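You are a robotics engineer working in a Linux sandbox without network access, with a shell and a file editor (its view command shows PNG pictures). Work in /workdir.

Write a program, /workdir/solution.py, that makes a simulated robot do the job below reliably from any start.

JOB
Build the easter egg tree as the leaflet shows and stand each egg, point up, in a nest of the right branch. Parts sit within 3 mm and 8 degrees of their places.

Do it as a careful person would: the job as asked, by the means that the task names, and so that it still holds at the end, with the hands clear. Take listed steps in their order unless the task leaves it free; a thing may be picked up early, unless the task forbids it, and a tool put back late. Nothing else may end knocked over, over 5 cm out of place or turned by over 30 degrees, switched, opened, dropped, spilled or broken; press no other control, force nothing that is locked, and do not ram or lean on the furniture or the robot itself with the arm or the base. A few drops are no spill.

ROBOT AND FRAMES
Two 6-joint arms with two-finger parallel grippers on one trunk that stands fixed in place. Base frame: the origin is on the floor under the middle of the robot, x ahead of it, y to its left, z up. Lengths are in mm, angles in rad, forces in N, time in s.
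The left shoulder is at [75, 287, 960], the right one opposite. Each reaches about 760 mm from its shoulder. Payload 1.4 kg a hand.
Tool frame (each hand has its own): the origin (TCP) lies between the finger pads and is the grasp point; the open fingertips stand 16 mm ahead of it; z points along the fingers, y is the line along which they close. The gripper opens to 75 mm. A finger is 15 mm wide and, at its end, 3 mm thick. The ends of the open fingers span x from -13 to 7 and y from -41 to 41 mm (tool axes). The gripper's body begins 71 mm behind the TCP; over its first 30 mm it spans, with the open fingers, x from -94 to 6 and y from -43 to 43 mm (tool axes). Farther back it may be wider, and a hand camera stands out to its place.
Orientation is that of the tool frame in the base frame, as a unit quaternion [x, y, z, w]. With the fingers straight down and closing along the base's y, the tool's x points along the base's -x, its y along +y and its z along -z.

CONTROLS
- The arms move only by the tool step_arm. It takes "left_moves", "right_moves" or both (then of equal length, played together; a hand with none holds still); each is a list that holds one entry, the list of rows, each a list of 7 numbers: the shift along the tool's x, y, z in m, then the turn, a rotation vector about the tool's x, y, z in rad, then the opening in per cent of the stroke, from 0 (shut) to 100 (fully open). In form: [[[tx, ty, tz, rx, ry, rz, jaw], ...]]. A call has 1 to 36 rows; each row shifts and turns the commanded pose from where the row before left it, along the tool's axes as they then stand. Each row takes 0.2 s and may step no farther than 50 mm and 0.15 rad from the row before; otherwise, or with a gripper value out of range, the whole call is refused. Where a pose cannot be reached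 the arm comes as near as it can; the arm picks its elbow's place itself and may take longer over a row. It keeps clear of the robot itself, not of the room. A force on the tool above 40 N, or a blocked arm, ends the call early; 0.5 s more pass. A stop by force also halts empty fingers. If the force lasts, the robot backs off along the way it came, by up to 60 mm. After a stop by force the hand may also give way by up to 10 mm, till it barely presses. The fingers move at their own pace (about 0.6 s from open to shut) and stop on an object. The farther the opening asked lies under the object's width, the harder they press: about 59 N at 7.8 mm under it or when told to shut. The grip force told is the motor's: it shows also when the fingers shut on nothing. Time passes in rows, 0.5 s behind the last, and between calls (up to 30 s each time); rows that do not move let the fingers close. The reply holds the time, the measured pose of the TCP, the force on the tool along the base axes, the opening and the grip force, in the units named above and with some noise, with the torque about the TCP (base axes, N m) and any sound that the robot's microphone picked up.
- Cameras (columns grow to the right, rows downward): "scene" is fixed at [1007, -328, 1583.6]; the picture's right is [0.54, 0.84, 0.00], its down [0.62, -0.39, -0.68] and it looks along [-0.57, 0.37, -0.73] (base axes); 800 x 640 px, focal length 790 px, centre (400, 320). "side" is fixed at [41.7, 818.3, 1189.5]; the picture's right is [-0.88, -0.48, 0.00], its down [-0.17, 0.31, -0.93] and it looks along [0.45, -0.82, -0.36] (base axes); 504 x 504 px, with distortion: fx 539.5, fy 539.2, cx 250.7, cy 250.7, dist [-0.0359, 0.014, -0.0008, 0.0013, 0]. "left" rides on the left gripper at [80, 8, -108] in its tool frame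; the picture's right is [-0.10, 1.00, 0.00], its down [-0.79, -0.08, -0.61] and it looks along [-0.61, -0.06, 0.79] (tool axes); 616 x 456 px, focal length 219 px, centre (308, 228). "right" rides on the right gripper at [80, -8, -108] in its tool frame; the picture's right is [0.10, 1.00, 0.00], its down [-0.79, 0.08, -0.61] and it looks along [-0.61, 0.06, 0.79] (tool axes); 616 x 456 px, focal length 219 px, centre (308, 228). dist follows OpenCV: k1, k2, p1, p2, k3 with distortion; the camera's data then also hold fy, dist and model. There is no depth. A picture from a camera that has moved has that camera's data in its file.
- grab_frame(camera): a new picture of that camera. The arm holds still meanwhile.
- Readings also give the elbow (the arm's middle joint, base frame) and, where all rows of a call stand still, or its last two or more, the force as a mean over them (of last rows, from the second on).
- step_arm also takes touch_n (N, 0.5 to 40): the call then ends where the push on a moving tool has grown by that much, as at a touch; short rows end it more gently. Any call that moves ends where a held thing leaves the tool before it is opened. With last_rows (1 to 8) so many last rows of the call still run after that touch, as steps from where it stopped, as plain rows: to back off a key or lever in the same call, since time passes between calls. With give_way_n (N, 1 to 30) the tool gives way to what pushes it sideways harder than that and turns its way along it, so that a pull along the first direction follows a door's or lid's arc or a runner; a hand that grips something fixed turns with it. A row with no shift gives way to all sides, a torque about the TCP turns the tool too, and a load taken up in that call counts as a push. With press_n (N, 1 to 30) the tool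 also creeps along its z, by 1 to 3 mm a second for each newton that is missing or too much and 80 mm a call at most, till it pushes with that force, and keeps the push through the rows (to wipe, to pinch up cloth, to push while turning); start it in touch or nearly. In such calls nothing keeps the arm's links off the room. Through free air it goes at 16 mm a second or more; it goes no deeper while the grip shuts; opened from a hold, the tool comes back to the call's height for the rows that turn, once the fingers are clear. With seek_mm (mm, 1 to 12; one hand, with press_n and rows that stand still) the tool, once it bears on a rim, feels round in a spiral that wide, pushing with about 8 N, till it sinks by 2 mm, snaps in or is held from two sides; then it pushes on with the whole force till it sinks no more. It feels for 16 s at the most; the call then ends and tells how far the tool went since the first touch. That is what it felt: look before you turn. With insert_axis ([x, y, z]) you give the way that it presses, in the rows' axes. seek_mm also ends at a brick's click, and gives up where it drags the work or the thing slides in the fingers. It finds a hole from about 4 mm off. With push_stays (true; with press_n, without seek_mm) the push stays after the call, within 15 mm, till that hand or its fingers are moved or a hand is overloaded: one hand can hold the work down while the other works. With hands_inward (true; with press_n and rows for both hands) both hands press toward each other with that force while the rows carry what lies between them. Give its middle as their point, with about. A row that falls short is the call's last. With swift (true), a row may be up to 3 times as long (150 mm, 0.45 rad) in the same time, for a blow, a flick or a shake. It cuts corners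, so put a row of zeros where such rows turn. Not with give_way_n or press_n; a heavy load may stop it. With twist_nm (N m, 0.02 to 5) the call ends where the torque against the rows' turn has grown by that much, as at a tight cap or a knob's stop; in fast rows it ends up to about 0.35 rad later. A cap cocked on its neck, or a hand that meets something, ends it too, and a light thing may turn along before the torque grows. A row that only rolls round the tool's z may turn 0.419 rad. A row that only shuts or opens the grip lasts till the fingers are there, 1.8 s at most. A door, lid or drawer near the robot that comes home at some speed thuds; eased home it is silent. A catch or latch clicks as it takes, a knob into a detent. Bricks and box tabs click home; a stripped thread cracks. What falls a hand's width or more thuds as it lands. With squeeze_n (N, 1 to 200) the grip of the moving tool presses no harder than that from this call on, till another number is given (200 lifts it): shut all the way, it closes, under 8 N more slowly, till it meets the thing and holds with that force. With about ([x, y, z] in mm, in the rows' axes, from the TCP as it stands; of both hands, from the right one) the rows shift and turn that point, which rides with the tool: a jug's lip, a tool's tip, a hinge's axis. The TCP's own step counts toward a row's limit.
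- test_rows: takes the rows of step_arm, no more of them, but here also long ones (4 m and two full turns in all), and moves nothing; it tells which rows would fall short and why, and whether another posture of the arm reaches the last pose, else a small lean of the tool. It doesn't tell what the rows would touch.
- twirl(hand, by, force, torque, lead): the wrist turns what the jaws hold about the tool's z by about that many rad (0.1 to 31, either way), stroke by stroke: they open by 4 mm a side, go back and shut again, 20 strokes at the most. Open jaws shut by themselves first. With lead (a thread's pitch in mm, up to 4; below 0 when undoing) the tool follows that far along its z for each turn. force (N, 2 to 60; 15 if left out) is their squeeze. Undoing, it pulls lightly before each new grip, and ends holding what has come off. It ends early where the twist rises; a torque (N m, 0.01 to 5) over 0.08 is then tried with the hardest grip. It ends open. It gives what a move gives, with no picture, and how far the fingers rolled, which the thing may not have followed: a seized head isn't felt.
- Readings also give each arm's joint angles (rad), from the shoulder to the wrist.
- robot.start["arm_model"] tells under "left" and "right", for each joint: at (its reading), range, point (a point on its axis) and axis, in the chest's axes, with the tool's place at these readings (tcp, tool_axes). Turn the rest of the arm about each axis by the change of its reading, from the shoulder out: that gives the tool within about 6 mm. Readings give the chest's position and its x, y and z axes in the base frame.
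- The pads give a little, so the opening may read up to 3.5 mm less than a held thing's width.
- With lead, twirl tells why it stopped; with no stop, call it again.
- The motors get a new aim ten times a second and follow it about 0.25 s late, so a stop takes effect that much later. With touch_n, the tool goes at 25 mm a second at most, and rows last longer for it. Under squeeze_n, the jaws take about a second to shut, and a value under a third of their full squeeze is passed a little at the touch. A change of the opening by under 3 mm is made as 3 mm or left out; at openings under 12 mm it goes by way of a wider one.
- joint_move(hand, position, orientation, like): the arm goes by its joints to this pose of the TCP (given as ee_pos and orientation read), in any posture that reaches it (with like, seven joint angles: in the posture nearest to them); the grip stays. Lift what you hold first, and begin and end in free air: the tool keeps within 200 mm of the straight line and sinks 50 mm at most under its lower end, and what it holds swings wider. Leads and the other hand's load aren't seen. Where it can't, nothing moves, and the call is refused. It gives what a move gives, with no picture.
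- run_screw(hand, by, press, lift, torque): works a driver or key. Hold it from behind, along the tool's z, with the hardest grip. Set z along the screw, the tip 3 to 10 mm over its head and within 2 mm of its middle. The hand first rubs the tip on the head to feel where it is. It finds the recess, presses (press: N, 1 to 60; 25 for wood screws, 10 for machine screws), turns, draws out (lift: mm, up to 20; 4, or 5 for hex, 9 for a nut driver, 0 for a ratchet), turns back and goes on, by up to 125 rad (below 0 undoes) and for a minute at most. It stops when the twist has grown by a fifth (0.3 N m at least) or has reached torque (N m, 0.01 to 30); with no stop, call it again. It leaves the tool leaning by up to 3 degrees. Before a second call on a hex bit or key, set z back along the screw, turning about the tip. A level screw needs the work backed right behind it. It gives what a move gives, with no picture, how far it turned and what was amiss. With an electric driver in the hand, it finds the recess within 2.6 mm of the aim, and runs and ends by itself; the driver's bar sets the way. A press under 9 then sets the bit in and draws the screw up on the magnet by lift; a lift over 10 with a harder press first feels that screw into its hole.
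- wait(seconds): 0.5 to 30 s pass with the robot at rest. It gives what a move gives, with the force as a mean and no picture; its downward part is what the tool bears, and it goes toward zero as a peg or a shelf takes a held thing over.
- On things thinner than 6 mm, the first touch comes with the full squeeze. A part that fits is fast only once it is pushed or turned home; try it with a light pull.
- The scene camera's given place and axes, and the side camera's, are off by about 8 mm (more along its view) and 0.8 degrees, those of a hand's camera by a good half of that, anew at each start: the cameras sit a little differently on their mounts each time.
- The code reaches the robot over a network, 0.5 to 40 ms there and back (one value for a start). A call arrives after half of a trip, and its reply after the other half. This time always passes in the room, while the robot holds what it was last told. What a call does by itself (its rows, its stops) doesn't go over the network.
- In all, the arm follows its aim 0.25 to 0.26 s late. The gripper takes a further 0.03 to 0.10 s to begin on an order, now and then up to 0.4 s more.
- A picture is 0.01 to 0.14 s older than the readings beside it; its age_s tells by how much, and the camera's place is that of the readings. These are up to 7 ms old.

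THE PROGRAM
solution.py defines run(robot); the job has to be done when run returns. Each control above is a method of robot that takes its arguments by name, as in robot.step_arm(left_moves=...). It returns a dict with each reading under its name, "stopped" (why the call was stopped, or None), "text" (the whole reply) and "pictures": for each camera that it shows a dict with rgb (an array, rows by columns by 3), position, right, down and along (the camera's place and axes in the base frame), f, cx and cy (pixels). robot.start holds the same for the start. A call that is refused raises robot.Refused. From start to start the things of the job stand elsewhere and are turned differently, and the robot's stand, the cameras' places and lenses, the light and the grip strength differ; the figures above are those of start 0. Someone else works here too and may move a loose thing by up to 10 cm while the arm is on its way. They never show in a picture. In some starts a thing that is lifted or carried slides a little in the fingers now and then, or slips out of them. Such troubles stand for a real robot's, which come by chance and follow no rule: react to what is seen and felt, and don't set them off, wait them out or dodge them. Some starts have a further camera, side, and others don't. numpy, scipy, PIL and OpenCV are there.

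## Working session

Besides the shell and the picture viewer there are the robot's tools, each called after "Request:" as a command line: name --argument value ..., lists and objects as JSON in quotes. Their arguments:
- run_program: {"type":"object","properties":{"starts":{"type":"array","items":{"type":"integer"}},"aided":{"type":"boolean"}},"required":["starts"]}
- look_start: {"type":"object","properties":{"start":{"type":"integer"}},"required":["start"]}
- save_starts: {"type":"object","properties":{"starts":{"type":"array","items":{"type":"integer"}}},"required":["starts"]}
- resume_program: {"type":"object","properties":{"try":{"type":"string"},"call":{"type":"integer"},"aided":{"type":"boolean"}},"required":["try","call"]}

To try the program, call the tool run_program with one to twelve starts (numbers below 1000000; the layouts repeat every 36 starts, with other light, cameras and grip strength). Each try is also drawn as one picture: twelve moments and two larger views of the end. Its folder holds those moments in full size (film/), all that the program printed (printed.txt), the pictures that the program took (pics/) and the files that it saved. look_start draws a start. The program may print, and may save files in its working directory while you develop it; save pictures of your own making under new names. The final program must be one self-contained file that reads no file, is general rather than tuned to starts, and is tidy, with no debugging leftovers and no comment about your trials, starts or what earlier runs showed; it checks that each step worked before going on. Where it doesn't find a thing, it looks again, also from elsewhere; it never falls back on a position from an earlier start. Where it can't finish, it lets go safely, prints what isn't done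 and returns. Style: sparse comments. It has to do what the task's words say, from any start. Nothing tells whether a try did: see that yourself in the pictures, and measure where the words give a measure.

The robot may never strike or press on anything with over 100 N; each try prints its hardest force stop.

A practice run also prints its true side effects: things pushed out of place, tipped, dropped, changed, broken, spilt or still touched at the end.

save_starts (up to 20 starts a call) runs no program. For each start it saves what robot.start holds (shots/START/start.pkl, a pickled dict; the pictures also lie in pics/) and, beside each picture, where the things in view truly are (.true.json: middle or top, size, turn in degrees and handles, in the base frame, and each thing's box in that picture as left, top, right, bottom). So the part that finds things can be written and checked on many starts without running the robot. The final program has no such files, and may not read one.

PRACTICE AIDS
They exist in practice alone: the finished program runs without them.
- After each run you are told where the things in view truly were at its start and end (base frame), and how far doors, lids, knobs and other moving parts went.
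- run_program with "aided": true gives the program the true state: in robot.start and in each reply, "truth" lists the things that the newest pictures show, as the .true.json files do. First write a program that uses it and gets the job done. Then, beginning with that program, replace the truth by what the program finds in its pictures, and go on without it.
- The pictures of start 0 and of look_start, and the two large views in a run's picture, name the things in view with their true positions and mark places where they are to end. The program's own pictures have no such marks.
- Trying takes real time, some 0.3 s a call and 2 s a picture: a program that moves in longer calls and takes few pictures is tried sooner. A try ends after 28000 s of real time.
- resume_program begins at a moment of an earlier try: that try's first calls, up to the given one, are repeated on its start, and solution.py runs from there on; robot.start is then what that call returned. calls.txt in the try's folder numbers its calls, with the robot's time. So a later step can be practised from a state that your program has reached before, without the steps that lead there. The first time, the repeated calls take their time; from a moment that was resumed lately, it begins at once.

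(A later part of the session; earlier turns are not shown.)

```bash
cd /workdir && cat src/d_arm.py src/e_plan.py
```

```text
# ---------------------------------------------------------------- arms

class Mishap(Exception):
    """A step did not go as it should."""


UPPER, FORE, WRIST, BEND, TCP = 264.0, 252.24, 74.0, 0.24017, np.array([44.0, 0.0, 166.3])
LOWEST = np.array([-2.3, -1.45, 0.44, -1.47, -1.47, -1.97])
HIGHEST = np.array([2.3, 1.97, 2.95, 1.47, 1.47, 1.97])
PLAY = np.array([3.0, 1.0, 0.7, 0.8, 2.0, 1.3]) / 1000
STROKE, SQUEEZE = 75.0, 20


def links(q):
    """The middles of the shoulder, the elbow and both wrist joints, from the arm's foot."""
    pitch = np.cumsum(q[1:4]) - (0, BEND, 0)
    out = 20 + np.r_[0, np.cumsum((UPPER, FORE, WRIST) * np.sin(pitch))]
    return np.c_[out * np.cos(q[0]), out * np.sin(q[0]), np.r_[0, np.cumsum((UPPER, FORE, WRIST) * np.cos(pitch))]]


def forward(q):
    R = turn(2, q[0]) @ turn(1, q[1] + q[2] + q[3]) @ turn(0, q[4]) @ turn(2, q[5])
    return pose(links(q)[3] + R @ TCP, R)


def inverse(T):
    wrist = T[:3, 3] - T[:3, :3] @ TCP
    swing = np.arctan2(wrist[1], wrist[0])
    M = turn(2, swing).T @ T[:3, :3]
    pitch = np.arctan2(M[0, 2], M[2, 2]) % (2 * np.pi)
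    out, up = np.hypot(wrist[0], wrist[1]) - 20 - WRIST * np.sin(pitch), wrist[2] - WRIST * np.cos(pitch)
    bend = np.arccos(np.clip((out ** 2 + up ** 2 - UPPER ** 2 - FORE ** 2) / (2 * UPPER * FORE), -1, 1))
    lift = np.arctan2(out, up) - np.arctan2(FORE * np.sin(bend), UPPER + FORE * np.cos(bend))
    return np.array([swing, lift, bend + BEND, pitch - lift - bend - BEND,
                     -np.arcsin(np.clip(M[1, 2], -1, 1)), np.arctan2(M[1, 0], M[1, 1])])


def load(q):
    """Roughly, the weight's lever on each joint."""
    levers = 0.62 * np.sin(np.cumsum(q[1:4]))
    return np.r_[0, np.cumsum(levers[::-1])[::-1], 0.4 * np.sin(q[4]) * np.cos(q[1:4].sum()), 0]


def slopes(f, x):
    """How the pose f(x) moves, in its own axes, with each element of x."""
    back = inv(f(x))
    return np.array([twist(back @ f(x + d)) for d in 1e-5 * np.eye(len(x))]).T / 1e-5


@cache
def hand_balls(opening):
    """Balls (x, y, z, radius) that fill out the hand, in the tool's axes."""
    z = np.array([15.5, 9, 1, -8, -18, -28, -38, -49, -60])
    backs, thicks = np.interp(-z, (-16, 11, 37, 60), (-7, -26, -47, -92)), np.interp(-z, (-16, 11, 37, 60), (3, 7, 17, 24))
    balls = [(x, side * (opening / 2 + y), c, np.interp(-c, (0, 60), (0, 4)))
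             for c, back, thick in zip(z, backs, thicks) for x in np.linspace(back, 6.5, int((6.5 - back) / 11) + 2)
             for side in (-1, 1) for y in (0, thick)]
    balls += [(x, y, -79, 10) for x in np.linspace(-86, -2, 7) for y in np.linspace(-35, 35, 6)]
    balls += [(-44, 0, c, 32) for c in (-105, -125, -145, -170)] + [(-82, 0, -98, 17)]
    return np.array(balls + [(x, 0, -120, 13) for x in range(-5, 75, 15)] + [(86, y, -116, 17) for y in (-7, 7)])


class Arm:
    """One arm: its readings, a running estimate of how they differ from the truth, and its moves."""

    def __init__(self, robot, name):
        self.robot, self.name, self.sign = robot, name, 1 if name == 'right' else -1
        self.foot = pose((60, -300 * self.sign, 960))
        self.read(robot.start)
        self.command, self.jaw, self.side, self.held = self.told, STROKE, np.zeros(6), None
        self.lag = np.array([(-7, -28, -22, -19, -13, -13), (6, 22, 16, 16, 11, 12)]) / 1000
        picture = robot.start['pictures'].get(name) or robot.grab_frame(camera=name)['pictures'][name]
        axes = Rotation.from_matrix(np.c_[picture['right'], picture['down'], picture['along']]).as_matrix()
        self.mount = inv(self.told) @ pose(picture['position'], axes)
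        # Joint offsets, joint sag, the foot's pose and the camera mount's pose.
        self.bias = np.zeros(24)
        self.doubt = np.diag(np.r_[0.015, 0.02, 0.02, 0.05, 0.04, 0.04, [0.012] * 6,
                                   np.repeat([8, 0.012, 3.5, 0.008], 3)] ** 2)
        self.eye, self.tone = Body(np.eye(4)), None
        self.hand = Thing('hand', inv(self.mount), (4, 4, 4, 0.3, 0.3, 0.3), self.eye)
        self.predict()
        self.home = self.joints(pose((340, -250 * self.sign, 970), downward(0, 5 * DEG)))
        self.park = self.joints(pose((280, -460 * self.sign, 970), downward(-0.5 * self.sign, 0)))

    def read(self, reply):
        self.reply, self.opening = reply, reply[self.name + '_grip_width']
        self.told = pose(reply[self.name + '_ee_pos'], Rotation.from_quat(reply[self.name + '_orientation']).as_matrix())
        j = reply[self.name + '_joint angles']
        q = np.array([self.sign * j[0], j[1], j[3], j[4], self.sign * (j[5] - np.pi / 2), self.sign * j[6]])
        scale = np.repeat([10, 1400], 3)
        J, off = slopes(forward, q) * scale[:, None], twist(inv(self.foot @ forward(q)) @ self.told) * scale
        self.q = q + np.linalg.solve(J.T @ J + 1e6 * np.eye(6), J.T @ off)

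    def eye_at(self, q, side, bias):
        true = q + bias[:6] + bias[6:12] * load(q) - PLAY * side
        return self.foot @ screw(bias[12:18]) @ forward(true) @ self.mount @ screw(bias[18:])

    def predict(self):
        self.eye.local = self.expected = self.eye_at(self.q, self.side, self.bias)
        self.H = slopes(lambda bias: self.eye_at(self.q, self.side, bias), self.bias)
        self.eye.cov = self.spread = self.H @ self.doubt @ self.H.T + np.diag(np.repeat([0.1, 3e-4], 3) ** 2)
        self.before = self.foot @ screw(self.bias[12:18])
        self.after = self.mount @ screw(self.bias[18:]) @ self.hand.local
        self.hand.solids = hand_shape(self.opening)

    def learn(self):
        """Take the camera's pose as fitted to a picture into the estimate."""
        seen, cov = self.eye.local, self.eye.cov
        gain = self.doubt @ self.H.T @ np.linalg.inv(self.spread)
        for _ in range(2):
            self.bias = self.bias + gain @ twist(inv(self.eye_at(self.q, self.side, self.bias)) @ seen)
        self.doubt = self.doubt - gain @ (self.spread - cov) @ gain.T
        self.predict()

    def tool(self, q, side=0):
        return self.before @ forward(q + self.bias[:6] + self.bias[6:12] * load(q) - PLAY * side) @ self.after

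    def joints(self, T, side=0):
        """The readings at which the tool is truly at T, or None if it cannot get there."""
        q = inverse(inv(self.before) @ T @ inv(self.after)) - self.bias[:6] + PLAY * side
        q = q - self.bias[6:12] * load(q)
        return q if (q > LOWEST).all() and (q < HIGHEST).all() and q[2] + self.bias[2] > 0.3 else None

    def balls(self, q, hand):
        """Balls that fill out the arm at q, with the given ones in its hand."""
        joints = apply(self.foot, links(q))
        motor = joints[3] - turn(2, q[0]) @ turn(1, q[1:4].sum()) @ (62, 0, 0)
        limbs = np.concatenate([np.linspace(a, b, n) for a, b, n in zip(joints, joints[1:], (5, 7, 2))] + [[motor]])[2:]
        return np.r_[np.c_[apply(self.tool(q), hand[:, :3]), hand[:, 3]], np.c_[limbs, np.full(len(limbs), 42)]]

    def send(self, aims, rest, **options):
        """Command the joint angles one after the other, then hold still for `rest` rows."""
        rows, jaw = [], float(np.clip(self.jaw / STROKE * 100, 0, 100))
        for aim in aims:
            goal = self.foot @ forward(aim)
            whole = twist(inv(self.command) @ goal)
            for left in range(int(max(np.linalg.norm(whole[:3]) / 48, np.linalg.norm(whole[3:]) / 0.145)) + 1, 0, -1):
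                d = twist(inv(self.command) @ goal) / left
                self.command = self.command @ screw(d)
                rows.append([*map(float, d[:3] / 1000), *map(float, d[3:]), jaw])
        rows += [[0, 0, 0, 0, 0, 0, jaw]] * rest
        start = self.q
        for i in range(0, len(rows), 36):
            reply = self.robot.step_arm(**{self.name + '_moves': [rows[i:i + 36]]}, **options)
            trouble = reply['stopped'] or next((key for key in reply if 'out of reach' in key), None)
            self.read(reply)
            if trouble:
                self.restart()
                break
            if self.held and self.opening < 8:
                trouble = f'the {self.held.kind} is lost'
                break
        self.doubt[:6, :6] += np.eye(6) * (0.004 ** 2 * np.linalg.norm(self.q - start) + 0.0003 ** 2)
        self.predict()
        if trouble:
            raise Mishap(f'the {self.name} arm stopped: {trouble}')

    def restart(self):
        """After a stop, make the commanded pose a known one again."""
        self.command = shifted(self.told, UP * 3)
        try:
            self.robot.joint_move(hand=self.name, position=self.command[:3, 3].tolist(), like=list(self.reply[self.name + '_joint angles']),
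                                  orientation=Rotation.from_matrix(self.command[:3, :3]).as_quat().tolist())
        except self.robot.Refused:
            self.command = self.told
        self.read(self.robot.wait(seconds=0.5))

    def follow(self, route, pace=42, ease=False):
        """Go through the joint angles of the route, at `pace` mm a row, commanding ahead by the joints' friction.

        With ease, the commands end in the middle of the friction, where no joint creeps on.
        """
        aims, q, run = [], self.q, np.zeros(6)
        for goal in route:
            d = twist(inv(forward(q)) @ forward(goal))
            count = int(max(np.linalg.norm(d[:3]) / pace, np.linalg.norm(d[3:]) / 0.12, abs(goal - q).max() / 0.15)) + 1
            step = (goal - q) / count
            for _ in range(count):
                q, run = q + step, np.where(step * run > 0, run + step, step)
                self.side = np.clip(self.side + step / 0.003, -1, 1)
                aims.append(q + self.lag.mean(0) + self.side * (self.lag[1] - self.lag[0]) / 2)
        pushed = aims[-1]
        self.send(aims + ([pushed, pushed, q + self.lag.mean(0)] if ease else []), 0 if ease else 2)
        for i in np.flatnonzero((abs(run) > 0.009) & (abs(self.q - q) < 0.02)):
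            self.lag[int(run[i] > 0), i] += 0.4 * (q[i] - self.q[i])

    def line(self, T, pace=14):
        """Take the tool straight to T."""
        start = self.hand.T
        d = twist(inv(start) @ T)
        count = int(np.linalg.norm(d[:3]) / 25) + 1
        route = [self.joints(start @ screw(d * (k + 1) / count)) for k in range(count)]
        if route[-1] is None:
            raise Mishap(f'the {self.name} arm cannot reach')
        self.follow([q for q in route if q is not None], pace)

    def run_up(self, away):
        """A small step in all joints, enough to free each from its friction, that moves the tool about by `away`."""
        J = self.hand.T[:3, :3] @ slopes(self.tool, self.q)[:3]
        least, plain = np.array([9, 20, 16, 16, 15, 15]) / 1000, np.linalg.pinv(J) @ away
        steps = [signs * np.maximum(least, signs * plain) for signs in map(np.array, product((-1, 1), repeat=6))]
        return min((step for step in steps if step[1] < 0), key=lambda step: np.linalg.norm(J @ step - away))

    def hit(self, T, away):
        """Back off and come to T, so that every joint ends moving and lands alike each time."""
        back = self.run_up(away)
        q = self.joints(T, -np.sign(back))
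        if q is None:
            raise Mishap(f'the {self.name} arm cannot reach')
        self.follow([q + back, q + back, q + back / 2, q], 40, ease=True)

    def dip(self, angle):
        """Lower the arm by the shoulder alone; friction holds the other joints where they are."""
        aim = self.q + self.lag.mean(0)
        aim[1] = self.q[1] + self.lag[1, 1]
        self.side[1] = 1
        self.send([aim + np.eye(6)[1] * angle * k / 3 for k in (1, 2, 3)], 2)

    def grip(self, opening):
        self.jaw = opening
        self.send([], 1 if opening else 3, squeeze_n=SQUEEZE)


# ---------------------------------------------------------------- planning

CEILING, LEVERS = 1040, np.array([450, 450, 330, 220, 160, 90])
FINGER = np.array([(6.5, 16), (-7, 16), (-26, -11)])


def downward(swing, tilt):
    """The fingers pointing down, then tilted about their closing line (below 0: the camera goes low) and swung round."""
    return turn(2, swing) @ np.diag([-1.0, 1, -1]) @ turn(1, tilt)


def apart(a, b):
    return cdist(a[:, :3], b[:, :3]) - a[:, 3:] - b[:, 3]


class Room:
    """What is in the way: the solids of some things, and some balls."""

    def __init__(self, things, balls=np.zeros((0, 4))):
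        placed = [(thing.T, solid) for thing in things for solid in thing.solids]
        self.bounds = np.array([[*apply(T, solid.centre), solid.radius] for T, solid in placed])
        self.planes, self.balls = [solid.planes @ inv(T) for T, solid in placed], balls

    def gap(self, balls, least=25.0):
        near = apart(self.bounds, balls) < least
        for i in np.flatnonzero(near.any(1)):
            some, planes = balls[near[i]], self.planes[i]
            least = min(least, ((some[:, :3] @ planes[:, :3].T + planes[:, 3]).max(1) - some[:, 3]).min())
        return apart(self.balls, balls).min(initial=least)


def surroundings(board):
    """The table, the leaflet's stand behind the board, the robot's own platform and the layer that loose parts lie in."""
    def fixture(points, parent):
        thing = Thing('fixture', np.eye(4), np.ones(6))
        thing.parent, thing.solids = parent, [Solid(points, 'grip', UNSEEN)]
        return thing

    return (fixture(box((-260, 600), (-900, 900), (-60, -12)), board),
            fixture(slab([(195, -12), (330, 255), (600, 255), (600, -12)], 450), board),
            fixture(box((-300, 188), (-418, 418), (808, 884)), None),
            fixture(box((-230, 200), (-550, 550), (0, 58)), board))


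def part_balls(kind, T):
    return np.c_[apply(T, skin(kind)[0][::2]), np.ones(len(skin(kind)[0][::2]))]


def grasps(kind, T, ways):
    """Ways to hold a part that rests at T, in families that come to the same where it may be set down in `ways` turns.

    A hold gives the tool's pose in the part's axes, the point and width between the pads, and a roll for picking.
    """
    lying, rolls, families = lean(T) > 0.8, (0,), {}
    swings, tilts = np.arange(0, 360, 360 / max(ways, 24)) * DEG, range(-90, 36, 10 if ways < 30 else 5)
    if kind in REACH:
        height, clear, width, swings, rolls = 7, 2.5, 24.6, (0, np.pi), (0, -6, 6, -11, 11)
    elif kind == 'bird':
        height, clear, width, swings = (50.5, 0, 57, (np.pi / 2, -np.pi / 2)) if lying else (14, 3.5, 27, (0, np.pi))
    else:
        height, clear, width = (21, 6, 27) if kind == 'trunk piece' else (24.5, 14.5, 42)
        if lying:
            swings = np.arctan2(T[2, 1], T[2, 0]) + np.array([0, np.pi])
    if lying:
        tilts = [sign * tilt for sign in (-1, 1) for tilt in (35, 42, 48, 55, 62, 75, 90, 105, 120)]
    points = apply(T, np.concatenate([solid.points for solid in SHAPES[kind]]))
    above = apply(T, (0, 0, height))[2] - points[:, 2].min()
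    for swing, tilt, roll in product(swings, tilts, rolls):
        R, depth = downward(swing, tilt * DEG), 3
        for M, spare in ((T[:3, :3] @ R, above - 2.5 - abs(roll) * DEG * 20), (R, height - clear)):
            if M[2, 2] < -0.45:
                depth = max(depth, ((-FINGER @ M[2, ::2]).max() - spare) / -M[2, 2])
        grasp = SimpleNamespace(T=pose(UP * height - R[:, 2] * min(depth, 14), R), point=UP * height, width=width, roll=roll * DEG)
        families.setdefault((tilt, round(grasp.T[2, 3], 1), round(swing / DEG + 0.01) % (360 // ways)), []).append(grasp)
    return list(families.values())


def rolled(T, grasp):
    """The tool's pose for picking a part that rests at T."""
    return T @ pose(grasp.point) @ pose(R=turn(0, grasp.roll)) @ pose(-grasp.point) @ grasp.T


def strain(q):
    """A cost for postures near the ends of the joints' ranges."""
    return np.inf if q is None else (np.maximum(0.2 - np.minimum(q - LOWEST, HIGHEST - q), 0) ** 2).sum() * 60


class Rater:
    """Rates the tool's poses at a place and straight above it, by the arm's posture and the room round the hand."""

    def __init__(self, things, supports):
        self.room, self.floor, self.known = Room([thing for thing in things if thing not in supports]), Room(supports), {}

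    def __call__(self, arm, T, opening, lift, least=0):
        key = arm, opening, lift, (np.rint(T[:3] * [50, 50, 50, 2] + 0.01) + 0.0).tobytes()
            self.known[key] = self.rate(arm, T, hand_balls(opening), lift, least)

    def rate(self, arm, T, hand, lift, least):
        postures, cost = [arm.joints(shifted(T, UP * up)) for up in (0, lift)], 0
        if postures[0] is None or postures[1] is None:
            return np.inf
        for q in (*postures, np.mean(postures, 0)):
            balls = arm.balls(q, hand)
            gap = min(self.room.gap(balls, 14), self.floor.gap(balls[balls[:, 3] > 5], 14))
            if gap < least + 3 or self.floor.gap(balls, 0) < least:
                return np.inf
            cost = max(cost, strain(q) + ((14 - gap) / 4) ** 2 + q[4] ** 2 / 2)
        over = arm.joints(shifted(T, UP * (lift + 40)))
        roofed = over is not None and self.room.gap(arm.balls(over, hand), 8) < 8
        return cost + 5 * roofed + (T[2, 0] + 0.2) ** 2 * 2 + max(q[0] * arm.sign, 0)


def route(arm, goal, room, hand, effort):
    """Joint angles, one a row, that take the arm to the goal well clear of the room but for both ends; or None."""
    rng, ends = np.random.default_rng(0), [(balls, room.gap(balls)) for balls in (arm.balls(q, hand) for q in (arm.q, goal))]
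    front = np.flatnonzero(hand[:, 3] < 2)

    def free(q):
        balls = arm.balls(q, hand)
        margin = min([20] + [gap - 1 + 0.15 * max(np.linalg.norm((balls - end)[front], axis=1).max() - 35, 0) for end, gap in ends])
        return balls[0, 2] < CEILING and room.gap(balls, margin) >= margin

    def between(a, b, step):
        return np.linspace(a, b, int(np.linalg.norm(arm.balls(a, hand) - arm.balls(b, hand), axis=1).max() / step) + 2)[1:]

    def grow(tree, aim):
        """Lengthen the tree's nearest path toward the aim as far as it is free."""
        path = min(tree, key=lambda path: np.linalg.norm((path[-1] - aim) * LEVERS))
        way = list(takewhile(free, between(path[-1], aim, 8)))
        if way:
            tree.append(path + way[-1:])
        return way and way[-1]

    trees, aim = ([[arm.q]], [[goal]]), goal
    for turn_no in range(effort):
        near, far = trees[turn_no % 2], trees[1 - turn_no % 2]
        reached = [] if aim is None else grow(near, aim)
        if len(reached) and np.array_equal(grow(far, reached), reached):
            break
        if rng.random() < 0.6:
            step = rng.normal(size=3) * rng.choice([10, 40]) + UP * rng.choice([20, 70])
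            aim = arm.joints(shifted(arm.tool(far[rng.integers(len(far))][-1]), step))
        else:
            aim = np.clip(rng.dirichlet([1, 1, 1]) @ [arm.q, goal, arm.home] + rng.normal(size=6) * 0.3, LOWEST, HIGHEST)
    else:
        return None
    corners = trees[0][-1] + trees[1][-1][::-1]
    marks, q, rows = [q for a, b in zip(corners, corners[1:]) for q in between(a, b, 30)], arm.q, []
    while marks:
        k = next((k for k in range(len(marks) - 1, 0, -1) if all(map(free, between(q, marks[k], 8)[::-1]))), 0)
        spent = 0
        for q in between(q, marks[k], 4):
            spent += 4 / np.clip(1.6 * room.gap(arm.balls(q, hand)), 8, 40)
            if spent >= 0.9:
                rows, spent = rows + [q], 0
        marks, rows = marks[k + 1:], rows + [q]
    return rows


def vantages(arm, target, worth):
    """Postures with the target in the camera's view, the best first: near, and with a line of sight of high worth."""
    found = []
    for bearing, out, up, aside, tilt in product(range(0, 360, 30), (70, 120, 180, 260), (40, 90, 150), (0, -35, 35, -70, 70), (0, -20, -40)):
        T = pose(target + turn(2, bearing * DEG) @ (-out, 0, up), downward((bearing + aside) * DEG, tilt * DEG))
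        camera = T @ arm.mount
        x, y, z = apply(inv(camera), target)
        if abs(x) < 0.95 * z and -0.7 * z < y < 0.45 * z and T[2, 3] < 1030:
            q, ray = arm.joints(T), target - camera[:3, 3]
            if strain(q) < 1:
                found.append(((worth(unit(ray)) if worth else 1) * 200 / max(np.linalg.norm(ray), 190) - 0.06 * np.linalg.norm(q - arm.q), q))
    return [q for _, q in sorted(found, key=lambda pair: -pair[0])]
```

```bash
cd /workdir && sed -n 1,300p src/f_job.py
```

```text
# ---------------------------------------------------------------- the job

BOARD_LEVEL, NEST_FLOOR = 752.0, 4.0
STACK = ['trunk piece', 'long branch', 'trunk piece', 'middle branch', 'trunk piece', 'short branch', 'bird']
EGGS = {'red egg': 'long branch', 'blue egg': 'middle branch', 'yellow egg': 'short branch'}
PARTS = ['foot', *REACH, *EGGS, *EGGS, 'trunk piece', 'trunk piece', 'trunk piece', 'bird']
SYMMETRY = {'trunk piece': 4, 'bird': 1, **dict.fromkeys(REACH, 2)}
PEGS = {'peg': (FOOT_TOP, 42.0), 'trunk piece': (TRUNK_TOP, 62.0)}
HOVER, SLACK = 30, 10


def opening_for(grasp):
    return min(grasp.width + 18, STROKE)


def middle(part):
    return apply(part.T, skin(part.kind)[0].mean(0))


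class Site:
    """Where a part is to sit: a pose on a base, which the part enters from `depth` above, in any of `ways` turns."""

    def __init__(self, base, local, depth, ways, supports):
        self.base, self.local, self.depth, self.ways, self.supports = base, local, depth, ways, supports
        self.lift = depth + (9 if base.kind in REACH else 22)

    def at(self, way=0, up=0):
        return self.base.T @ self.local @ upright(UP * up, way * 2 * np.pi / self.ways)

    def near(self, part):
        return np.linalg.norm(middle(part) - apply(self.at(), skin(part.kind)[0].mean(0))) < 22

    def holds(self, part, lenience=1.0):
        off = inv(self.at()) @ part.T
        turned = max(lean(off), abs(wrap(heading(off), 2 * np.pi / self.ways)))
        return np.linalg.norm(apply(off, UP * 15) - UP * 15) < 2.6 * lenience and turned < 5.5 * DEG * lenience


class Job:
    def __init__(self, robot):
        self.robot, self.arms = robot, [Arm(robot, 'left'), Arm(robot, 'right')]
        self.board = Thing('board', upright((450, 0, BOARD_LEVEL)), np.ones(6))
        self.table, self.leaflet, self.platform, self.layer = surroundings(self.board)
        self.parts, self.tree, self.sites, self.rings, self.leads, self.views = [], [], {}, [], [], []

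    @property
    def things(self):
        return [self.board, self.platform] + self.parts + [arm.hand for arm in self.arms]

    def other(self, arm):
        return self.arms[arm is self.arms[0]]

    def holder(self):
        return next((arm for arm in self.arms if arm.held), None)

    def loose(self, kind):
        return [part for part in self.parts if part.kind == kind and part not in self.tree]

    def missing(self):
        return list((Counter(PARTS) - Counter(part.kind for part in self.parts)).elements())

    def forget(self, part):
        """Give up a part's place as known; it is the first where the part will be sought."""
        self.parts.remove(part)
        self.tree = [other for other in self.tree if other is not part]
        self.leads.append(part)
        part.put(shifted(part.T, UP * (BOARD_LEVEL + 20 - middle(part)[2])), np.ones(6))
        for arm in self.arms:
            arm.held = None if arm.held is part else arm.held

    # Looking

    def snap(self, arms):
        self.views = [View(self.robot.grab_frame(camera=arm.name)['pictures'][arm.name], arm.eye) for arm in arms]
        return self.views

    def look(self, arms):
        """Fit the cameras, the hands and the parts to new pictures. Returns the share of each outline that is borne out."""
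        still = [self.board] + [part for part in self.parts if not any(part is arm.held for arm in self.arms)]
        for arm, view in zip(arms, self.snap(arms)):
            arm.tone = view.balance(self.things, arm.tone)
            for reaches in ((12, 6), (30, 20, 12, 6)):
                refine([view], self.things, [arm.eye], reaches, still)
                if np.mean((view.last.weight > 0.05) & (abs(view.last.miss) < 1.5)) > 0.45:
                    break
                arm.predict()
            arm.eye.cov, arm.eye.rest = arm.spread, arm.expected
        for part in self.parts:
            part.loosen((0.2, 0.2, 0.03, 0.03, 0.03, 0.3 * (part.kind not in EGGS)))
        wanted = self.parts + [arm.hand for arm in arms]
        seen = refine(self.views, self.things, [arm.eye for arm in arms] + wanted, (7, 4, 2.5, 1.5), [self.board] + wanted)
        for arm in arms:
            arm.learn()
        for thing, (pixels, alike) in zip(self.things, sum(view.likeness(self.things) for view in self.views)):
            movable = thing in still[1:] and (thing not in self.tree or thing.kind in EGGS or thing.kind == 'bird')
            if movable and pixels > 40 and alike < 0.25 * pixels and seen[thing][1] < 0.5:
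                self.forget(thing)
        return {thing: share for thing, (_, share) in seen.items()}

    def spots(self):
        """Points on the board and on the table round it where a part may rest."""
        cells = np.mgrid[-220:191:4, -540:541:4].reshape(2, -1).T
        return apply(self.board.T, np.c_[cells, np.where((abs(cells) < (150, 370)).all(1), 0, -12)])

    def search(self, arms):
        """Seek the missing parts in the newest pictures."""
        for kind in self.missing():
            part = find(self.views, self.things, kind, self.spots())
            if not part:
                continue
            self.parts.append(part)
            if kind == 'foot':
                self.tree = [part, Thing('peg', upright(part.T[:3, 3], heading(self.board.T)), (1, 1, 0.3, 0.1, 0.1, 5), part)]
                self.parts.append(self.tree[1])
            share = refine(self.views, self.things, [arm.eye for arm in arms] + self.parts, (5, 3, 1.5))[part][1]
            if share < 0.7 and any(lead.kind == kind for lead in self.leads):
                fit_widely(self.views, self.things, part, part.T[:3, :3], (8, 4, 5, 6, 5, 4))
        self.leads = [lead for lead in self.leads if lead.kind in self.missing()]

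    def survey(self):
        for arm in self.arms:
            arm.follow([arm.home])
        told = np.array([arm.eye.T[:3, 3] for arm in self.arms])
        for arm, view in zip(self.arms, self.snap(self.arms)):
            T, arm.tone = find_board(view, BOARD_LEVEL)
            if arm is self.arms[0]:
                self.board.local = T
            arm.eye.local = self.board.T @ inv(T) @ arm.eye.T
            arm.eye.loosen((15, 15, 0, 0, 0, 2))
            view.balance(self.things, arm.tone)
            refine([view], self.things, [arm.eye], (30, 20, 12, 6, 3, 2), [self.board])
            arm.tone = view.balance(self.things, arm.tone)
            refine([view], self.things, [arm.hand], (16, 10, 5, 2), [arm.hand])
        # Lay the scene where both cameras are nearest to their readings.
        seen = np.array([arm.eye.T[:3, 3] for arm in self.arms])
        yaw = np.angle(complex(*(told[0] - told[1])[:2]) / complex(*(seen[0] - seen[1])[:2]))
        shift = upright(told.mean(0) * (1, 1, 0), yaw) @ pose(-seen.mean(0) * (1, 1, 0))
        for body in [self.board] + [arm.eye for arm in self.arms]:
            body.local = shift @ body.local
        self.search(self.arms)
        for arm in self.arms:
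            arm.learn()

    def examine(self, target, worth):
        """Look at a place from near by, with the arm on its side if it can, and seek the missing parts there."""
        for arm in sorted(self.arms, key=lambda arm: np.linalg.norm(arm.foot[:3, 3] - target)):
            if self.watch(arm, target, worth):
                self.look([arm])
                return self.search([arm])

    def seek(self):
        """Look where the missing parts were last, then at one place after another and from two sides, until all are found."""
        for lead in list(self.leads):
            if lead in self.leads:
                along, side = lead.T[:3, 0], lead.T[:3, 1]
                self.examine(middle(lead), lambda ray: abs(ray @ side) if lead.kind == 'bird' else -ray[2] * (1.2 - abs(ray @ along)))
        for (x, y), axis in product([(0, -280), (0, 280), (0, 0), (-120, -120), (-120, 120), (0, -420), (0, 420)], (1, 0)):
            if self.missing():
                self.examine(apply(self.board.T, (x, y, 20)), lambda ray: abs(ray[axis]) + 0.2)

    # Moving

    def load(self, arm):
        hand = hand_balls(max(arm.opening, arm.jaw))
        return np.r_[hand, part_balls(arm.held.kind, inv(arm.hand.T) @ arm.held.T)] if arm.held else hand

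    def obstacles(self, but):
        return [self.board, self.table, self.leaflet, self.platform] + [part for part in self.parts if part is not but]

    def room(self, arm, more=np.zeros((0, 4))):
        """What is in the arm's way: while a part is missing, that is the whole layer that it may lie in."""
        other = self.other(arm)
        balls = np.r_[other.balls(other.q, self.load(other)), more] + (0, 0, 0, 12)
        return Room(self.obstacles(arm.held) + [self.layer] * bool(self.missing()), balls)

    def travel(self, arm, goal):
        """Go to a posture by a free way, with the other arm parked if it bars it."""
        if goal is None:
            raise Mishap(f'the {arm.name} arm cannot reach')
        other, hand = self.other(arm), self.load(arm)
        barred = apart(self.room(arm).balls, arm.balls(goal, hand)).min() < 15
        way = None if barred else route(arm, goal, self.room(arm), hand, 200)
        if way is None and abs(other.q - other.park).max() > 0.1:
            aside = route(other, other.park, self.room(other), self.load(other), 1500)
            if aside:
                other.follow(aside)
        way = way or route(arm, goal, self.room(arm), hand, 1500)
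        if way is None:
            raise Mishap(f'no free way for the {arm.name} arm')
        arm.follow(way)

    def watch(self, arm, target, worth=None, keep_off=np.zeros((0, 4))):
        """Bring the arm's camera to a place with a clear view of the target."""
        room, hand, other, tries = self.room(arm, keep_off), self.load(arm), self.other(arm), 0
        points = target + np.array(box((-12, 12), (-12, 12), (-10, 14)))
        for q in vantages(arm, target, worth):
            if room.gap(arm.balls(q, hand)) < 22:
                continue
            fingers = Thing('hand', arm.tool(q), np.ones(6))
            fingers.solids, eye = arm.hand.solids, (fingers.T @ arm.mount)[:3, 3]
            depth = cast(self.parts + [self.platform, other.hand, fingers], eye, unit(points - eye))[0]
            if (depth < np.linalg.norm(points - eye, axis=1) - 45).sum() > 1:
                continue
            way, tries = route(arm, q, self.room(arm), hand, 150), tries + 1
            if way:
                arm.follow(way)
            if way or tries == 4:
                return bool(way)
        return False

    # Choosing holds

    def best_move(self, kind, start, site, picking, placing):
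        """The easiest hold that takes a part from the pose `start` to the site, and its pose there."""
        best, goals = SimpleNamespace(cost=np.inf), [site.at(way) for way in range(site.ways)]
        for arm, family in product(self.arms, grasps(kind, start, site.ways)):
            tools = [goal @ family[0].T for goal in goals]
            costs = [placing(arm, tool, family[0].width + SLACK, site.lift) for tool in tools]
            for grasp in family if min(costs) < best.cost else ():
                cost = min(costs) + picking(arm, rolled(start, grasp), opening_for(grasp), HOVER) + (grasp.roll / 0.15) ** 2
                if cost < best.cost:
                    best = SimpleNamespace(cost=cost, arm=arm, grasp=grasp, site=site, end=tools[np.argmin(costs)] @ inv(grasp.T))
        return best

    def nests(self, branches, eggs):
        """The nests of these branches that hold none of these eggs."""
        sites = [Site(branch, pose((side * REACH[branch.kind], 0, NEST_FLOOR)), NEST_TOP - NEST_FLOOR, 72, [branch])
                 for branch in self.tree if branch.kind in branches for side in (-1, 1)]
        return [site for site in sites if not any(site.near(egg) for egg in eggs if egg.kind in EGGS)]

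    def stands(self, part, lying, near):
        """Free places to put a part down and take a new hold, the nearest first."""
        rest, yaws = np.eye(4), (0, 90) if part.kind in REACH else (0, 90, 180, 270) if part.kind == 'bird' else (0,)
        if lying:
            rest, yaws = upright((0, 0, 0), -np.arctan2(part.T[1, 2], part.T[0, 2])) @ pose(R=part.T[:3, :3]), range(0, 360, 45)
            points = apply(rest, skin(part.kind)[0])
            rest = shifted(rest, -np.r_[points.mean(0)[:2], points[:, 2].min()])
        in_ring = part.kind in EGGS and not lying
        places = self.rings if in_ring else [(x, y, 0) for x in (-100, -30, 40, 105) for y in range(-330, 331, 55)]
        room, found = Room([thing for thing in self.parts if thing is not part]), []
        for p, yaw in product(sorted(places, key=lambda p: np.linalg.norm(apply(self.board.T, p) - near)), yaws):
            local = upright(p, yaw * DEG) @ rest
            on_board = part_balls(part.kind, local)[:, :3]
            ringed = not in_ring and self.rings and cdist(self.rings, on_board).min() < 35
            if (abs(on_board[:, :2]) < (140, 360)).all() and not ringed and room.gap(part_balls(part.kind, self.board.T @ local)) > 14:
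                ways = 1 if lying or part.kind == 'bird' else 2 if part.kind in REACH else 24
                found.append(Site(self.board, local, 8 * in_ring, ways, []))
        return found

    def rater(self, part, supports):
        return Rater(self.obstacles(part), [self.board, self.table, *supports])

    def plan(self, part, site):
        """The next move of a part toward its site: straight there, or to where a better hold can be taken."""
        @cache
        def rater(*supports):
            return self.rater(part, supports)

        def move(start, supports, goal):
            return self.best_move(part.kind, start, goal, rater(*supports), rater(*goal.supports))

        under, halfway = part.chain()[1:], (part.T[:3, 3] + site.base.T[:3, 3]) / 2
        best, stands = move(part.T, under, site), self.stands(part, False, halfway)
        nests = [nest for nest in self.nests(REACH, self.parts) if not np.allclose(nest.at(), site.at())] * (part.kind in EGGS)
        for stand in nests + stands[:12]:
            if best.cost < 7:
                return best
            first = move(part.T, under, stand)
            if first.cost + 3 < best.cost and not stand.near(part):
                first.cost += 3 + move(first.end, stand.supports, site).cost
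                best = min(best, first, key=lambda option: option.cost)
        for stand in self.stands(part, True, halfway)[:48] if lean(part.T) > 0.8 else ():
            if best.cost < 18:
                break
            first = move(part.T, under, stand)
            if first.cost + 10 < best.cost:
                first.cost += 10 + min((move(first.end, [], goal).cost for goal in stands[:12:3]), default=np.inf)
                best = min(best, first, key=lambda option: option.cost)
        return best

    # Handling

    def confirm(self, arm, part, least):
        """Look at a part that is about to be taken: someone may have moved it."""
        if self.look([arm])[part] < least and part in self.parts:
            self.forget(part)
        if part not in self.parts:
            raise Mishap(f'the {part.kind} is not where it was')

    def pick(self, part, move, least):
        arm, grasp, start = move.arm, move.grasp, part.T
        planned, lying, arm.jaw = rolled(start, grasp), lean(start) > 0.8, opening_for(grasp)
        self.travel(arm, arm.joints(shifted(planned, UP * HOVER)))
        part.loosen((3, 3, 0, 0, 0, 0 if part.kind in EGGS and not lying else 5))
        self.confirm(arm, part, least)
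        if part.kind == 'trunk piece':
            fit_spin(self.views, self.things, part, (1, 1, 0.3, 10, 10, 10) if lying else (1, 1, 0.1, 0.3, 0.3, 10))
        options = [other for family in grasps(part.kind, part.T, move.site.ways) for other in family if other.roll == grasp.roll]
```

```bash
cd /workdir && sed -n 300,530p src/f_job.py; cat dev/hooks.py
```

```text
        options = [other for family in grasps(part.kind, part.T, move.site.ways) for other in family if other.roll == grasp.roll]
        grasp = min(options, key=lambda other: np.linalg.norm(rolled(part.T, other)[:3, :3] - planned[:3, :3]))
        if not np.isfinite(self.easiest_way(arm, part, move.site, grasp.T, grasp.width)[0]):
            raise Mishap(f'the {part.kind} is turned otherwise than it seemed')
        arm.line(rolled(part.T, grasp))
        for _ in range(4):
            self.confirm(arm, part, least - 0.15)
            off = rolled(part.T, grasp)[:3, 3] - arm.hand.T[:3, 3]
            if abs(off @ arm.hand.T[:3, 1]) < 2 and abs(off[2]) < 1.8 and np.linalg.norm(off) < 3:
                break
            arm.hit(rolled(part.T, grasp), UP * 8)
        arm.grip(0)
        if not grasp.width - 3.5 < arm.opening < grasp.width + 2:
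            arm.grip(opening_for(grasp))
            self.forget(part)
            raise Mishap(f'no hold on the {part.kind}')
        if part.kind in EGGS and not lying and not part.parent:
            place = apply(inv(self.board.T), start[:3, 3]) * (1, 1, 0)
            self.rings = [ring for ring in self.rings if np.linalg.norm(ring - place) > 20] + [place]
        # The pads square the part up and bring it to the middle between them.
        tool, point = arm.hand.T, apply(part.T, grasp.point)
        squared = part.T @ pose(grasp.point, turn(0, grasp.roll)) @ pose(-grasp.point)
        part.put(shifted(squared, -tool[:3, 1] * apply(inv(tool), point)[1]), (1, 1, 2 if grasp.roll else 0.4, 2, 2, 3))
        arm.held = part
        self.look([arm])
        part.put(part.T, (0.3, 0.3, 0.3, 1, 1, 1), arm.eye)
        arm.line(shifted(arm.hand.T, UP * HOVER))

    def tool_for(self, arm, T):
        return T @ inv(arm.held.T) @ arm.hand.T

    def track(self, arms, slide):
        """Look, allowing for the held part having slid by about `slide` mm, and try wider if it does not fit."""
        arm, part = arms[0], arms[0].held
        part.loosen(np.array([1, 1, 1.5, 1.7, 1.7, 1.7]) * slide)
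        if self.look(arms)[part] < (0.45 if part.kind == 'bird' else 0.65):
            fit_widely(self.views, self.things, part, arm.hand.T[:3, :3], (5, 0.5, 6, 2, 12, 2))

    def entry_miss(self, arm, tip):
        """How far beside the tip the shoulder alone would bring the held part's socket; its height; the shoulder's way."""
        mouth = arm.held.T[:3, 3]
        arc = np.cross(arm.before[:3, :3] @ turn(2, arm.q[0])[:, 1], mouth - apply(arm.foot, links(arm.q)[0]))
        height = mouth[2] - tip[2, 3]
        return abs((mouth - arc * height / arc[2] - tip[:3, 3]) @ tip[:3, :2]).max(), height, arc / arc[2], -arc[2]

    def enter(self, arms, site, way):
        """Line the held part's socket up with the peg and lower it over the tip, trying round about if it stands on it."""
        arm = arms[0]
        for offset in [(0, 0), (0, 0), (0.8, 0.8), (-0.8, -0.8), (0.8, -0.8), (-0.8, 0.8)]:
            def tip():
                return site.at(way, site.depth) @ pose((*offset, 0))

            for attempt in range(14):
                arm.hit(self.tool_for(arm, shifted(tip(), 3.5 * self.entry_miss(arm, tip())[2])), UP * 9)
                if self.entry_miss(arm, tip())[0] < 0.7 + 0.04 * attempt or attempt % 5 == 4:
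                    self.track(arms, 0.1)
                    if self.entry_miss(arm, tip())[0] < 0.55 + 0.04 * attempt:
                        break
            miss, height, _, lever = self.entry_miss(arm, tip())
            if miss < 2.5:
                arm.dip((height + 5) / lever)
                for _ in range(2):
                    if self.entry_miss(arm, tip())[1] > -3:
                        arm.line(self.tool_for(arm, shifted(tip(), -7 * UP)), 5)
                if self.entry_miss(arm, tip())[1] < -3:
                    self.track(arms, 1)
                    if self.entry_miss(arm, tip())[1] < -2:
                        return
            arm.line(self.tool_for(arm, shifted(tip(), 10 * UP)))
            self.track(arms, 1)
        raise Mishap(f'the {arm.held.kind} does not go on to the peg')

    def easiest_way(self, arm, part, site, hold, width):
        rate = self.rater(part, site.supports)
        return min((rate(arm, site.at(way) @ hold, round(width + SLACK), site.lift, -2), way) for way in range(site.ways))

    def way_into(self, arm, site):
        cost, way = self.easiest_way(arm, arm.held, site, inv(arm.held.T) @ arm.hand.T, arm.opening)
        return way if np.isfinite(cost) else None

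    def put(self, arm, site):
        """Seat the held part in the site, let go and see how it sits."""
        part, other, arms = arm.held, self.other(arm), [arm]
        for _ in range(3):
            way = self.way_into(arm, site)
            if way is None:
                raise Mishap(f'the {part.kind} is held awkwardly')
            tool = self.tool_for(arm, site.at(way))
            self.travel(arm, arm.joints(shifted(tool, UP * site.lift)))
            if site.base is not self.board and len(arms) == 1:
                target = site.at(way, site.depth)[:3, 3]
                across = unit((target - arm.eye.T[:3, 3]) * (1, 1, 0))
                if self.watch(other, target, lambda ray: np.linalg.norm(np.cross(ray, across)), arm.balls(arm.joints(tool), self.load(arm))):
                    arms.append(other)
            self.track(arms, 1.5)
            slid = twist(inv(tool) @ self.tool_for(arm, site.at(way)))
            if np.linalg.norm(slid[:3]) < 5 and np.linalg.norm(slid[3:]) < 6 * DEG:
                break
        if site.base.kind in PEGS:
            arm.line(self.tool_for(arm, site.at(way, site.depth + 10)))
            self.track(arms, 0.3)
            self.enter(arms, site, way)
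        elif site.depth:
            arm.line(self.tool_for(arm, site.at(way, site.depth)))
            self.track(arms, 0.3)
            for _ in range(4):
                arm.hit(self.tool_for(arm, site.at(way, 5)), UP * 8)
                if np.linalg.norm((part.T - site.at(way))[:2, 3]) < 1.2:
                    break
        for extra in (0.5, -0.5, -2):
            arm.line(self.tool_for(arm, site.at(way, extra)), 8)
            self.track(arms, 0.7)
            if (part.T - site.at(way))[2, 3] < 2:
                break
        arm.grip(arm.opening + SLACK)
        goal, held = site.at(way), part.T
        part.put(pose(np.r_[held[:2, 3], goal[2, 3]], (held if part.kind in EGGS else goal)[:3, :3]), (1, 1, 1.5, 3, 3, 3),
                 None if site.base is self.board else site.base)
        arm.held = None
        arm.line(shifted(arm.hand.T, UP * site.lift))
        for thing in self.tree[2:]:
            thing.loosen((0.3, 0.3, 0.3, 0.7, 0.7, 0.7))
        if self.look(arms)[part] < 0.55 and part in self.parts:
            if fit_widely(self.views, self.things, part, np.eye(3), (4, 4, 8, 8, 8, 5)) < 0.4:
                self.forget(part)

    def set_down(self, arm):
        """Put the held part on the board: upright if the hold allows it, else as it comes."""
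        here = arm.held.T[:3, 3]
        for stand in self.stands(arm.held, False, here)[:24] + self.stands(arm.held, True, here):
            if self.way_into(arm, stand) is not None:
                return self.put(arm, stand)
        raise Mishap(f'there is no place to put the {arm.held.kind} down')

    def advance(self, kind, site, attempt):
        """Make one move toward having a part of this kind in the site."""
        if self.holder():
            self.track([self.holder()], 1.5)
            return self.set_down(self.holder())
        if kind == 'bird' and attempt == 0:
            for bird in self.loose(kind):
                self.forget(bird)
        if kind in self.missing() or self.leads:
            self.seek()
        parts = [part for part in self.loose(kind) if site.near(part)] or self.loose(kind)
        if not parts:
            raise Mishap(f'the {kind} is not to be found')
        move, part = min(((self.plan(part, site), part) for part in parts), key=lambda pair: pair[0].cost)
        if not np.isfinite(move.cost):
            self.forget(part)
            raise Mishap(f'no hold takes the {kind} to its place')
        self.pick(part, move, (0.45 if kind == 'bird' else 0.6) - 0.04 * attempt)
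        self.put(move.arm, move.site)

    def fill(self, kind, site):
        for attempt in range(12):
            try:
                self.advance(kind, site, attempt)
            except Mishap as trouble:
                print(trouble)
            arm = self.holder()
            if arm and arm.opening < 8:
                self.forget(arm.held)
            for part in self.loose(kind):
                if not self.holder() and site.holds(part, 1 + 0.1 * attempt):
                    self.tree.append(part)
                    self.sites[part] = site
                    return
        raise Mishap(f'the {kind} is not in its place')

    def next_step(self):
        """The kind of part that the leaflet asks for next and its site, or None when all are there."""
        stack = [part for part in self.tree[1:] if part.kind not in EGGS]
        if len(stack) <= len(STACK):
            kind, owner = STACK[len(stack) - 1], [part for part in stack if part.kind in PEGS][-1]
            seat = PEGS[owner.kind][0] + BAR_TOP * (stack[-1] is not owner)
            square = heading(inv(owner.T) @ self.board.T)
            yaw = square - wrap(square, np.pi / 2) + np.clip(wrap(square, np.pi / 2), -2 * DEG, 2 * DEG)
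            yaw += np.pi / 2 * (kind in ('long branch', 'short branch'))
            under = [part for part in self.tree if part.kind not in EGGS][-2:]
            return kind, Site(owner, upright(UP * seat, yaw), PEGS[owner.kind][1] - seat, SYMMETRY[kind], under)
        for kind, branch in EGGS.items():
            # The nest that is harder to reach goes first, while the other can still serve for a change of hold.
            supply = np.mean([egg.T[:3, 3] for egg in self.parts if egg.kind == kind] or [UP], 0) * (0, 1, 1)
            for site in sorted(self.nests([branch], self.tree), key=lambda site: -np.linalg.norm(site.at()[:3, 3] - supply)):
                return kind, site
        return None

    def inspect(self):
        """Look the tree over from both sides; an egg or the bird that does not sit right counts as loose again."""
        arms = [arm for arm in self.arms if self.watch(arm, self.tree[0].T[:3, 3] + UP * 130, lambda ray: abs(ray[1]))]
        tops = [part for part in self.tree if part.kind in EGGS or part.kind == 'bird']
        for part in tops:
            part.loosen((1, 1, 1, 3, 3, 0))
        if arms:
            self.look(arms)
        self.tree = [part for part in self.tree if part not in tops or self.sites[part].holds(part, 1.4)]

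    def build(self):
        self.survey()
        self.seek()
        if not self.tree:
            raise Mishap('the foot is not to be found')
        for _ in range(24):
            if not self.next_step():
                self.inspect()
            if not self.next_step():
                return
            self.fill(*self.next_step())
        raise Mishap('not all parts stay in their places')

    def withdraw(self):
        for arm in self.arms:
            try:
                if arm.held:
                    self.set_down(arm)
                self.travel(arm, arm.park)
            except Mishap as trouble:
                print(trouble)


def run(robot):
    job = Job(robot)
    try:
        job.build()
    except Mishap as trouble:
        print(f'Not done: {trouble}. Not on the tree:', ', '.join((Counter(PARTS) - Counter(part.kind for part in job.tree)).elements()))
    job.withdraw()


# ---------------- dev hooks
import pickle as _pk, time as _tm, traceback as _tb
_LOG = open('log.txt', 'w'); _SN = []; _J = [None]; _N = [0, 0]
np.set_printoptions(precision=1, suppress=True, linewidth=220)
def dbg(*a):
    print('[%d %.0fs]' % (_N[0], _T[0]), *a, file=_LOG, flush=True)
_T = [0.0]; _TRUTH = [None]
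class _Rob:
    def __init__(s, r): s.r = r; s.start = r.start; s.Refused = r.Refused
    def __getattr__(s, n):
        f = getattr(s.r, n)
        def g(**k):
            _N[0] += 1
            out = f(**k)
            _T[0] = out.get('time', _T[0])
            if n == 'grab_frame': _N[1] += 1; _TRUTH[0] = out.get('truth')
            if out.get('stopped') or 'sound' in out.get('text', '').lower(): dbg('REPLY', n, out.get('stopped'), [l for l in out['text'].split('\n') if 'sound' in l.lower()])
            return out
        return g
def _state(job):
    bodies = [job.board] + job.parts + [a.hand for a in job.arms] + [a.eye for a in job.arms]
    return dict(bodies=[(getattr(b, 'kind', 'eye'), b.local.copy(), b.cov.copy(), bodies.index(b.parent) if b.parent in bodies else None) for b in bodies],
                tree=[bodies.index(p) for p in job.tree], sites={bodies.index(p): (bodies.index(x.base), x.local, x.depth, x.ways) for p, x in job.sites.items() if p in bodies and x.base in bodies}, rings=list(job.rings), call=_N[0], pic=_N[1],
                arms=[{k: (v.copy() if hasattr(v, 'copy') else v) for k, v in vars(a).items() if k not in ('robot', 'eye', 'hand', 'held')} | dict(held=bodies.index(a.held) if a.held in bodies else None, reply={k: v for k, v in a.reply.items() if k not in ('pictures', 'arm_model', 'truth')}) for a in job.arms])
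def _wrap(cls, name, after=None, before=None):
    f = getattr(cls, name)
    def g(s, *a, **k):
        t = _tm.process_time(); b = before(s, *a, **k) if before else None
        out = f(s, *a, **k)
        if after: after(s, out, b, _tm.process_time() - t, *a, **k)
        return out
    setattr(cls, name, g)
def _pp(T): return '%s lean %.1f hd %.1f' % (T[:3, 3], lean(T) / DEG, heading(T) / DEG)
def _short(k): return ''.join(w[0] for w in k.split()) if ' ' in k else k[:2]
_SEEN = [None]; _refine = refine
def refine(*a):
    _SEEN[0] = _refine(*a); return _SEEN[0]
_fw = fit_widely
def fit_widely(views, things, thing, *a):
    T = thing.T; s = _fw(views, things, thing, *a); d = twist(inv(T) @ thing.T)
    dbg('  wide', thing.kind, 'share %.2f' % s, d[:3], d[3:] / DEG); return s
def _look_b(s, arms):
    _SN.append(dict(before=_state(s), arms=[a.name for a in arms])); return [a.eye.T for a in arms], [a.held.local if a.held else None for a in arms]
def _look_a(s, seen, b, t, arms):
    _SN[-1]['after'] = _state(s)
    d = [twist(inv(e) @ a.eye.T) for e, a in zip(b[0], arms)]
    hd = ['held %s %s' % (twist(inv(h) @ a.held.local)[:3], twist(inv(h) @ a.held.local)[3:] / DEG) for h, a in zip(b[1], arms) if h is not None and a.held]
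    seen = _SEEN[0]
    dbg('look#%d' % (len(_SN) - 1), *['%s %.1fmm %.1fdeg' % (a.name[0], np.linalg.norm(x[:3]), np.linalg.norm(x[3:]) / DEG) for a, x in zip(arms, d)], *hd,
        ' '.join('%s:%d/%.0f' % (_short(k.kind), v[0], v[1] * 100) for k, v in seen.items() if v[0] > 15 and (v[1] < 0.6 or k.parent in [a.eye for a in arms] and k.kind != 'hand')), '%.1fs' % t)
_wrap(Job, 'look', _look_a, _look_b)
def _search_a(s, out, b, t, *a):
    dbg('search %.1fs' % t, 'missing', s.missing(), '; '.join('%s %s' % (_short(p.kind), _pp(inv(s.board.T) @ p.T)) for p in s.parts if p not in b))
_wrap(Job, 'search', _search_a, lambda s, *a: list(s.parts))
_wrap(Job, 'survey', lambda s, *a: (dbg('board', _pp(s.board.T), 'hands', [twist(a.mount @ a.hand.local)[:3] for a in s.arms]), _SN.append(dict(after=_state(s), arms=['left', 'right']))))
def _plan_a(s, m, b, t, part, site):
    dbg('plan %.1fs' % t, part.kind, _pp(part.T), 'cost %.1f' % m.cost, *([m.arm.name, 'to', m.site.base.kind, m.end[:3, 3], 'tilt %.0f roll %.0f' % (np.arcsin(m.grasp.T[2, 0]) / DEG, m.grasp.roll / DEG)] if np.isfinite(m.cost) else []))
_wrap(Job, 'plan', _plan_a)
_wrap(Job, 'entry_miss', lambda s, o, b, t, arm, tip: dbg('  miss %.2f h %.1f' % o[:2], np.round((arm.held.T[:3, 3] - o[2] * o[1] - tip[:3, 3])[:2], 2).tolist()) if _tb.extract_stack()[-3].line.startswith(('if self.entry',)) else None)
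def _force(a): return np.array(a.reply[a.name + '_contact_force'])
_wrap(Arm, 'line', lambda s, o, b, t, T, *a, **k: dbg('  line', s.name[0], 'err', (s.hand.T - T)[:3, 3], 'F', _force(s)))
_wrap(Arm, 'hit', lambda s, o, b, t, T, *a, **k: dbg('  hit', s.name[0], 'err', (s.hand.T - T)[:3, 3]))
_wrap(Arm, 'dip', lambda s, o, b, t, *a: dbg('  dip', s.name[0], 'moved', (s.hand.T - b)[:3, 3], 'F', _force(s)), lambda s, *a: s.hand.T)
_wrap(Arm, 'grip', lambda s, o, b, t, *a: dbg('  grip', s.name[0], a, s.opening, s.reply[s.name + '_gripper_force']))
_wrap(Job, 'watch', lambda s, o, b, t, arm, target, *a, **k: dbg('watch %.1fs' % t, arm.name, o, 'eye-target', arm.eye.T[:3, 3] - target))
_wrap(Job, 'travel', lambda s, o, b, t, arm, q, *a, **k: dbg('travel %.1fs' % t, arm.name, 'err', (arm.tool(arm.q) - arm.tool(q))[:3, 3]))
_wrap(Job, 'forget', None, lambda s, p: dbg('FORGET', p.kind, _pp(p.T)))
_wrap(Job, 'put', lambda s, o, b, t, arm, site: dbg('PUT', b.kind, 'on', site.base.kind, _pp(inv(site.at()) @ b.T), 'holds', site.holds(b), '| tree leans', np.array([lean(p.T) / DEG for p in s.tree[2:]])), lambda s, arm, site: arm.held)
_wrap(Job, '__init__', lambda s, *a: _J.__setitem__(0, s))
_print = print
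def print(*a, **k):
    if 'file' not in k: dbg('>>', *a)
    _print(*a, **k)
_run = run
def run(robot):
    try:
        _run(_Rob(robot))
    except Exception:
        dbg(_tb.format_exc()); _print('CRASH', _tb.format_exc()[-300:])
    finally:
        if _J[0]: _SN.append(dict(after=_state(_J[0]), arms=[]))
        _pk.dump(_SN, open('snaps.pkl', 'wb'))
```

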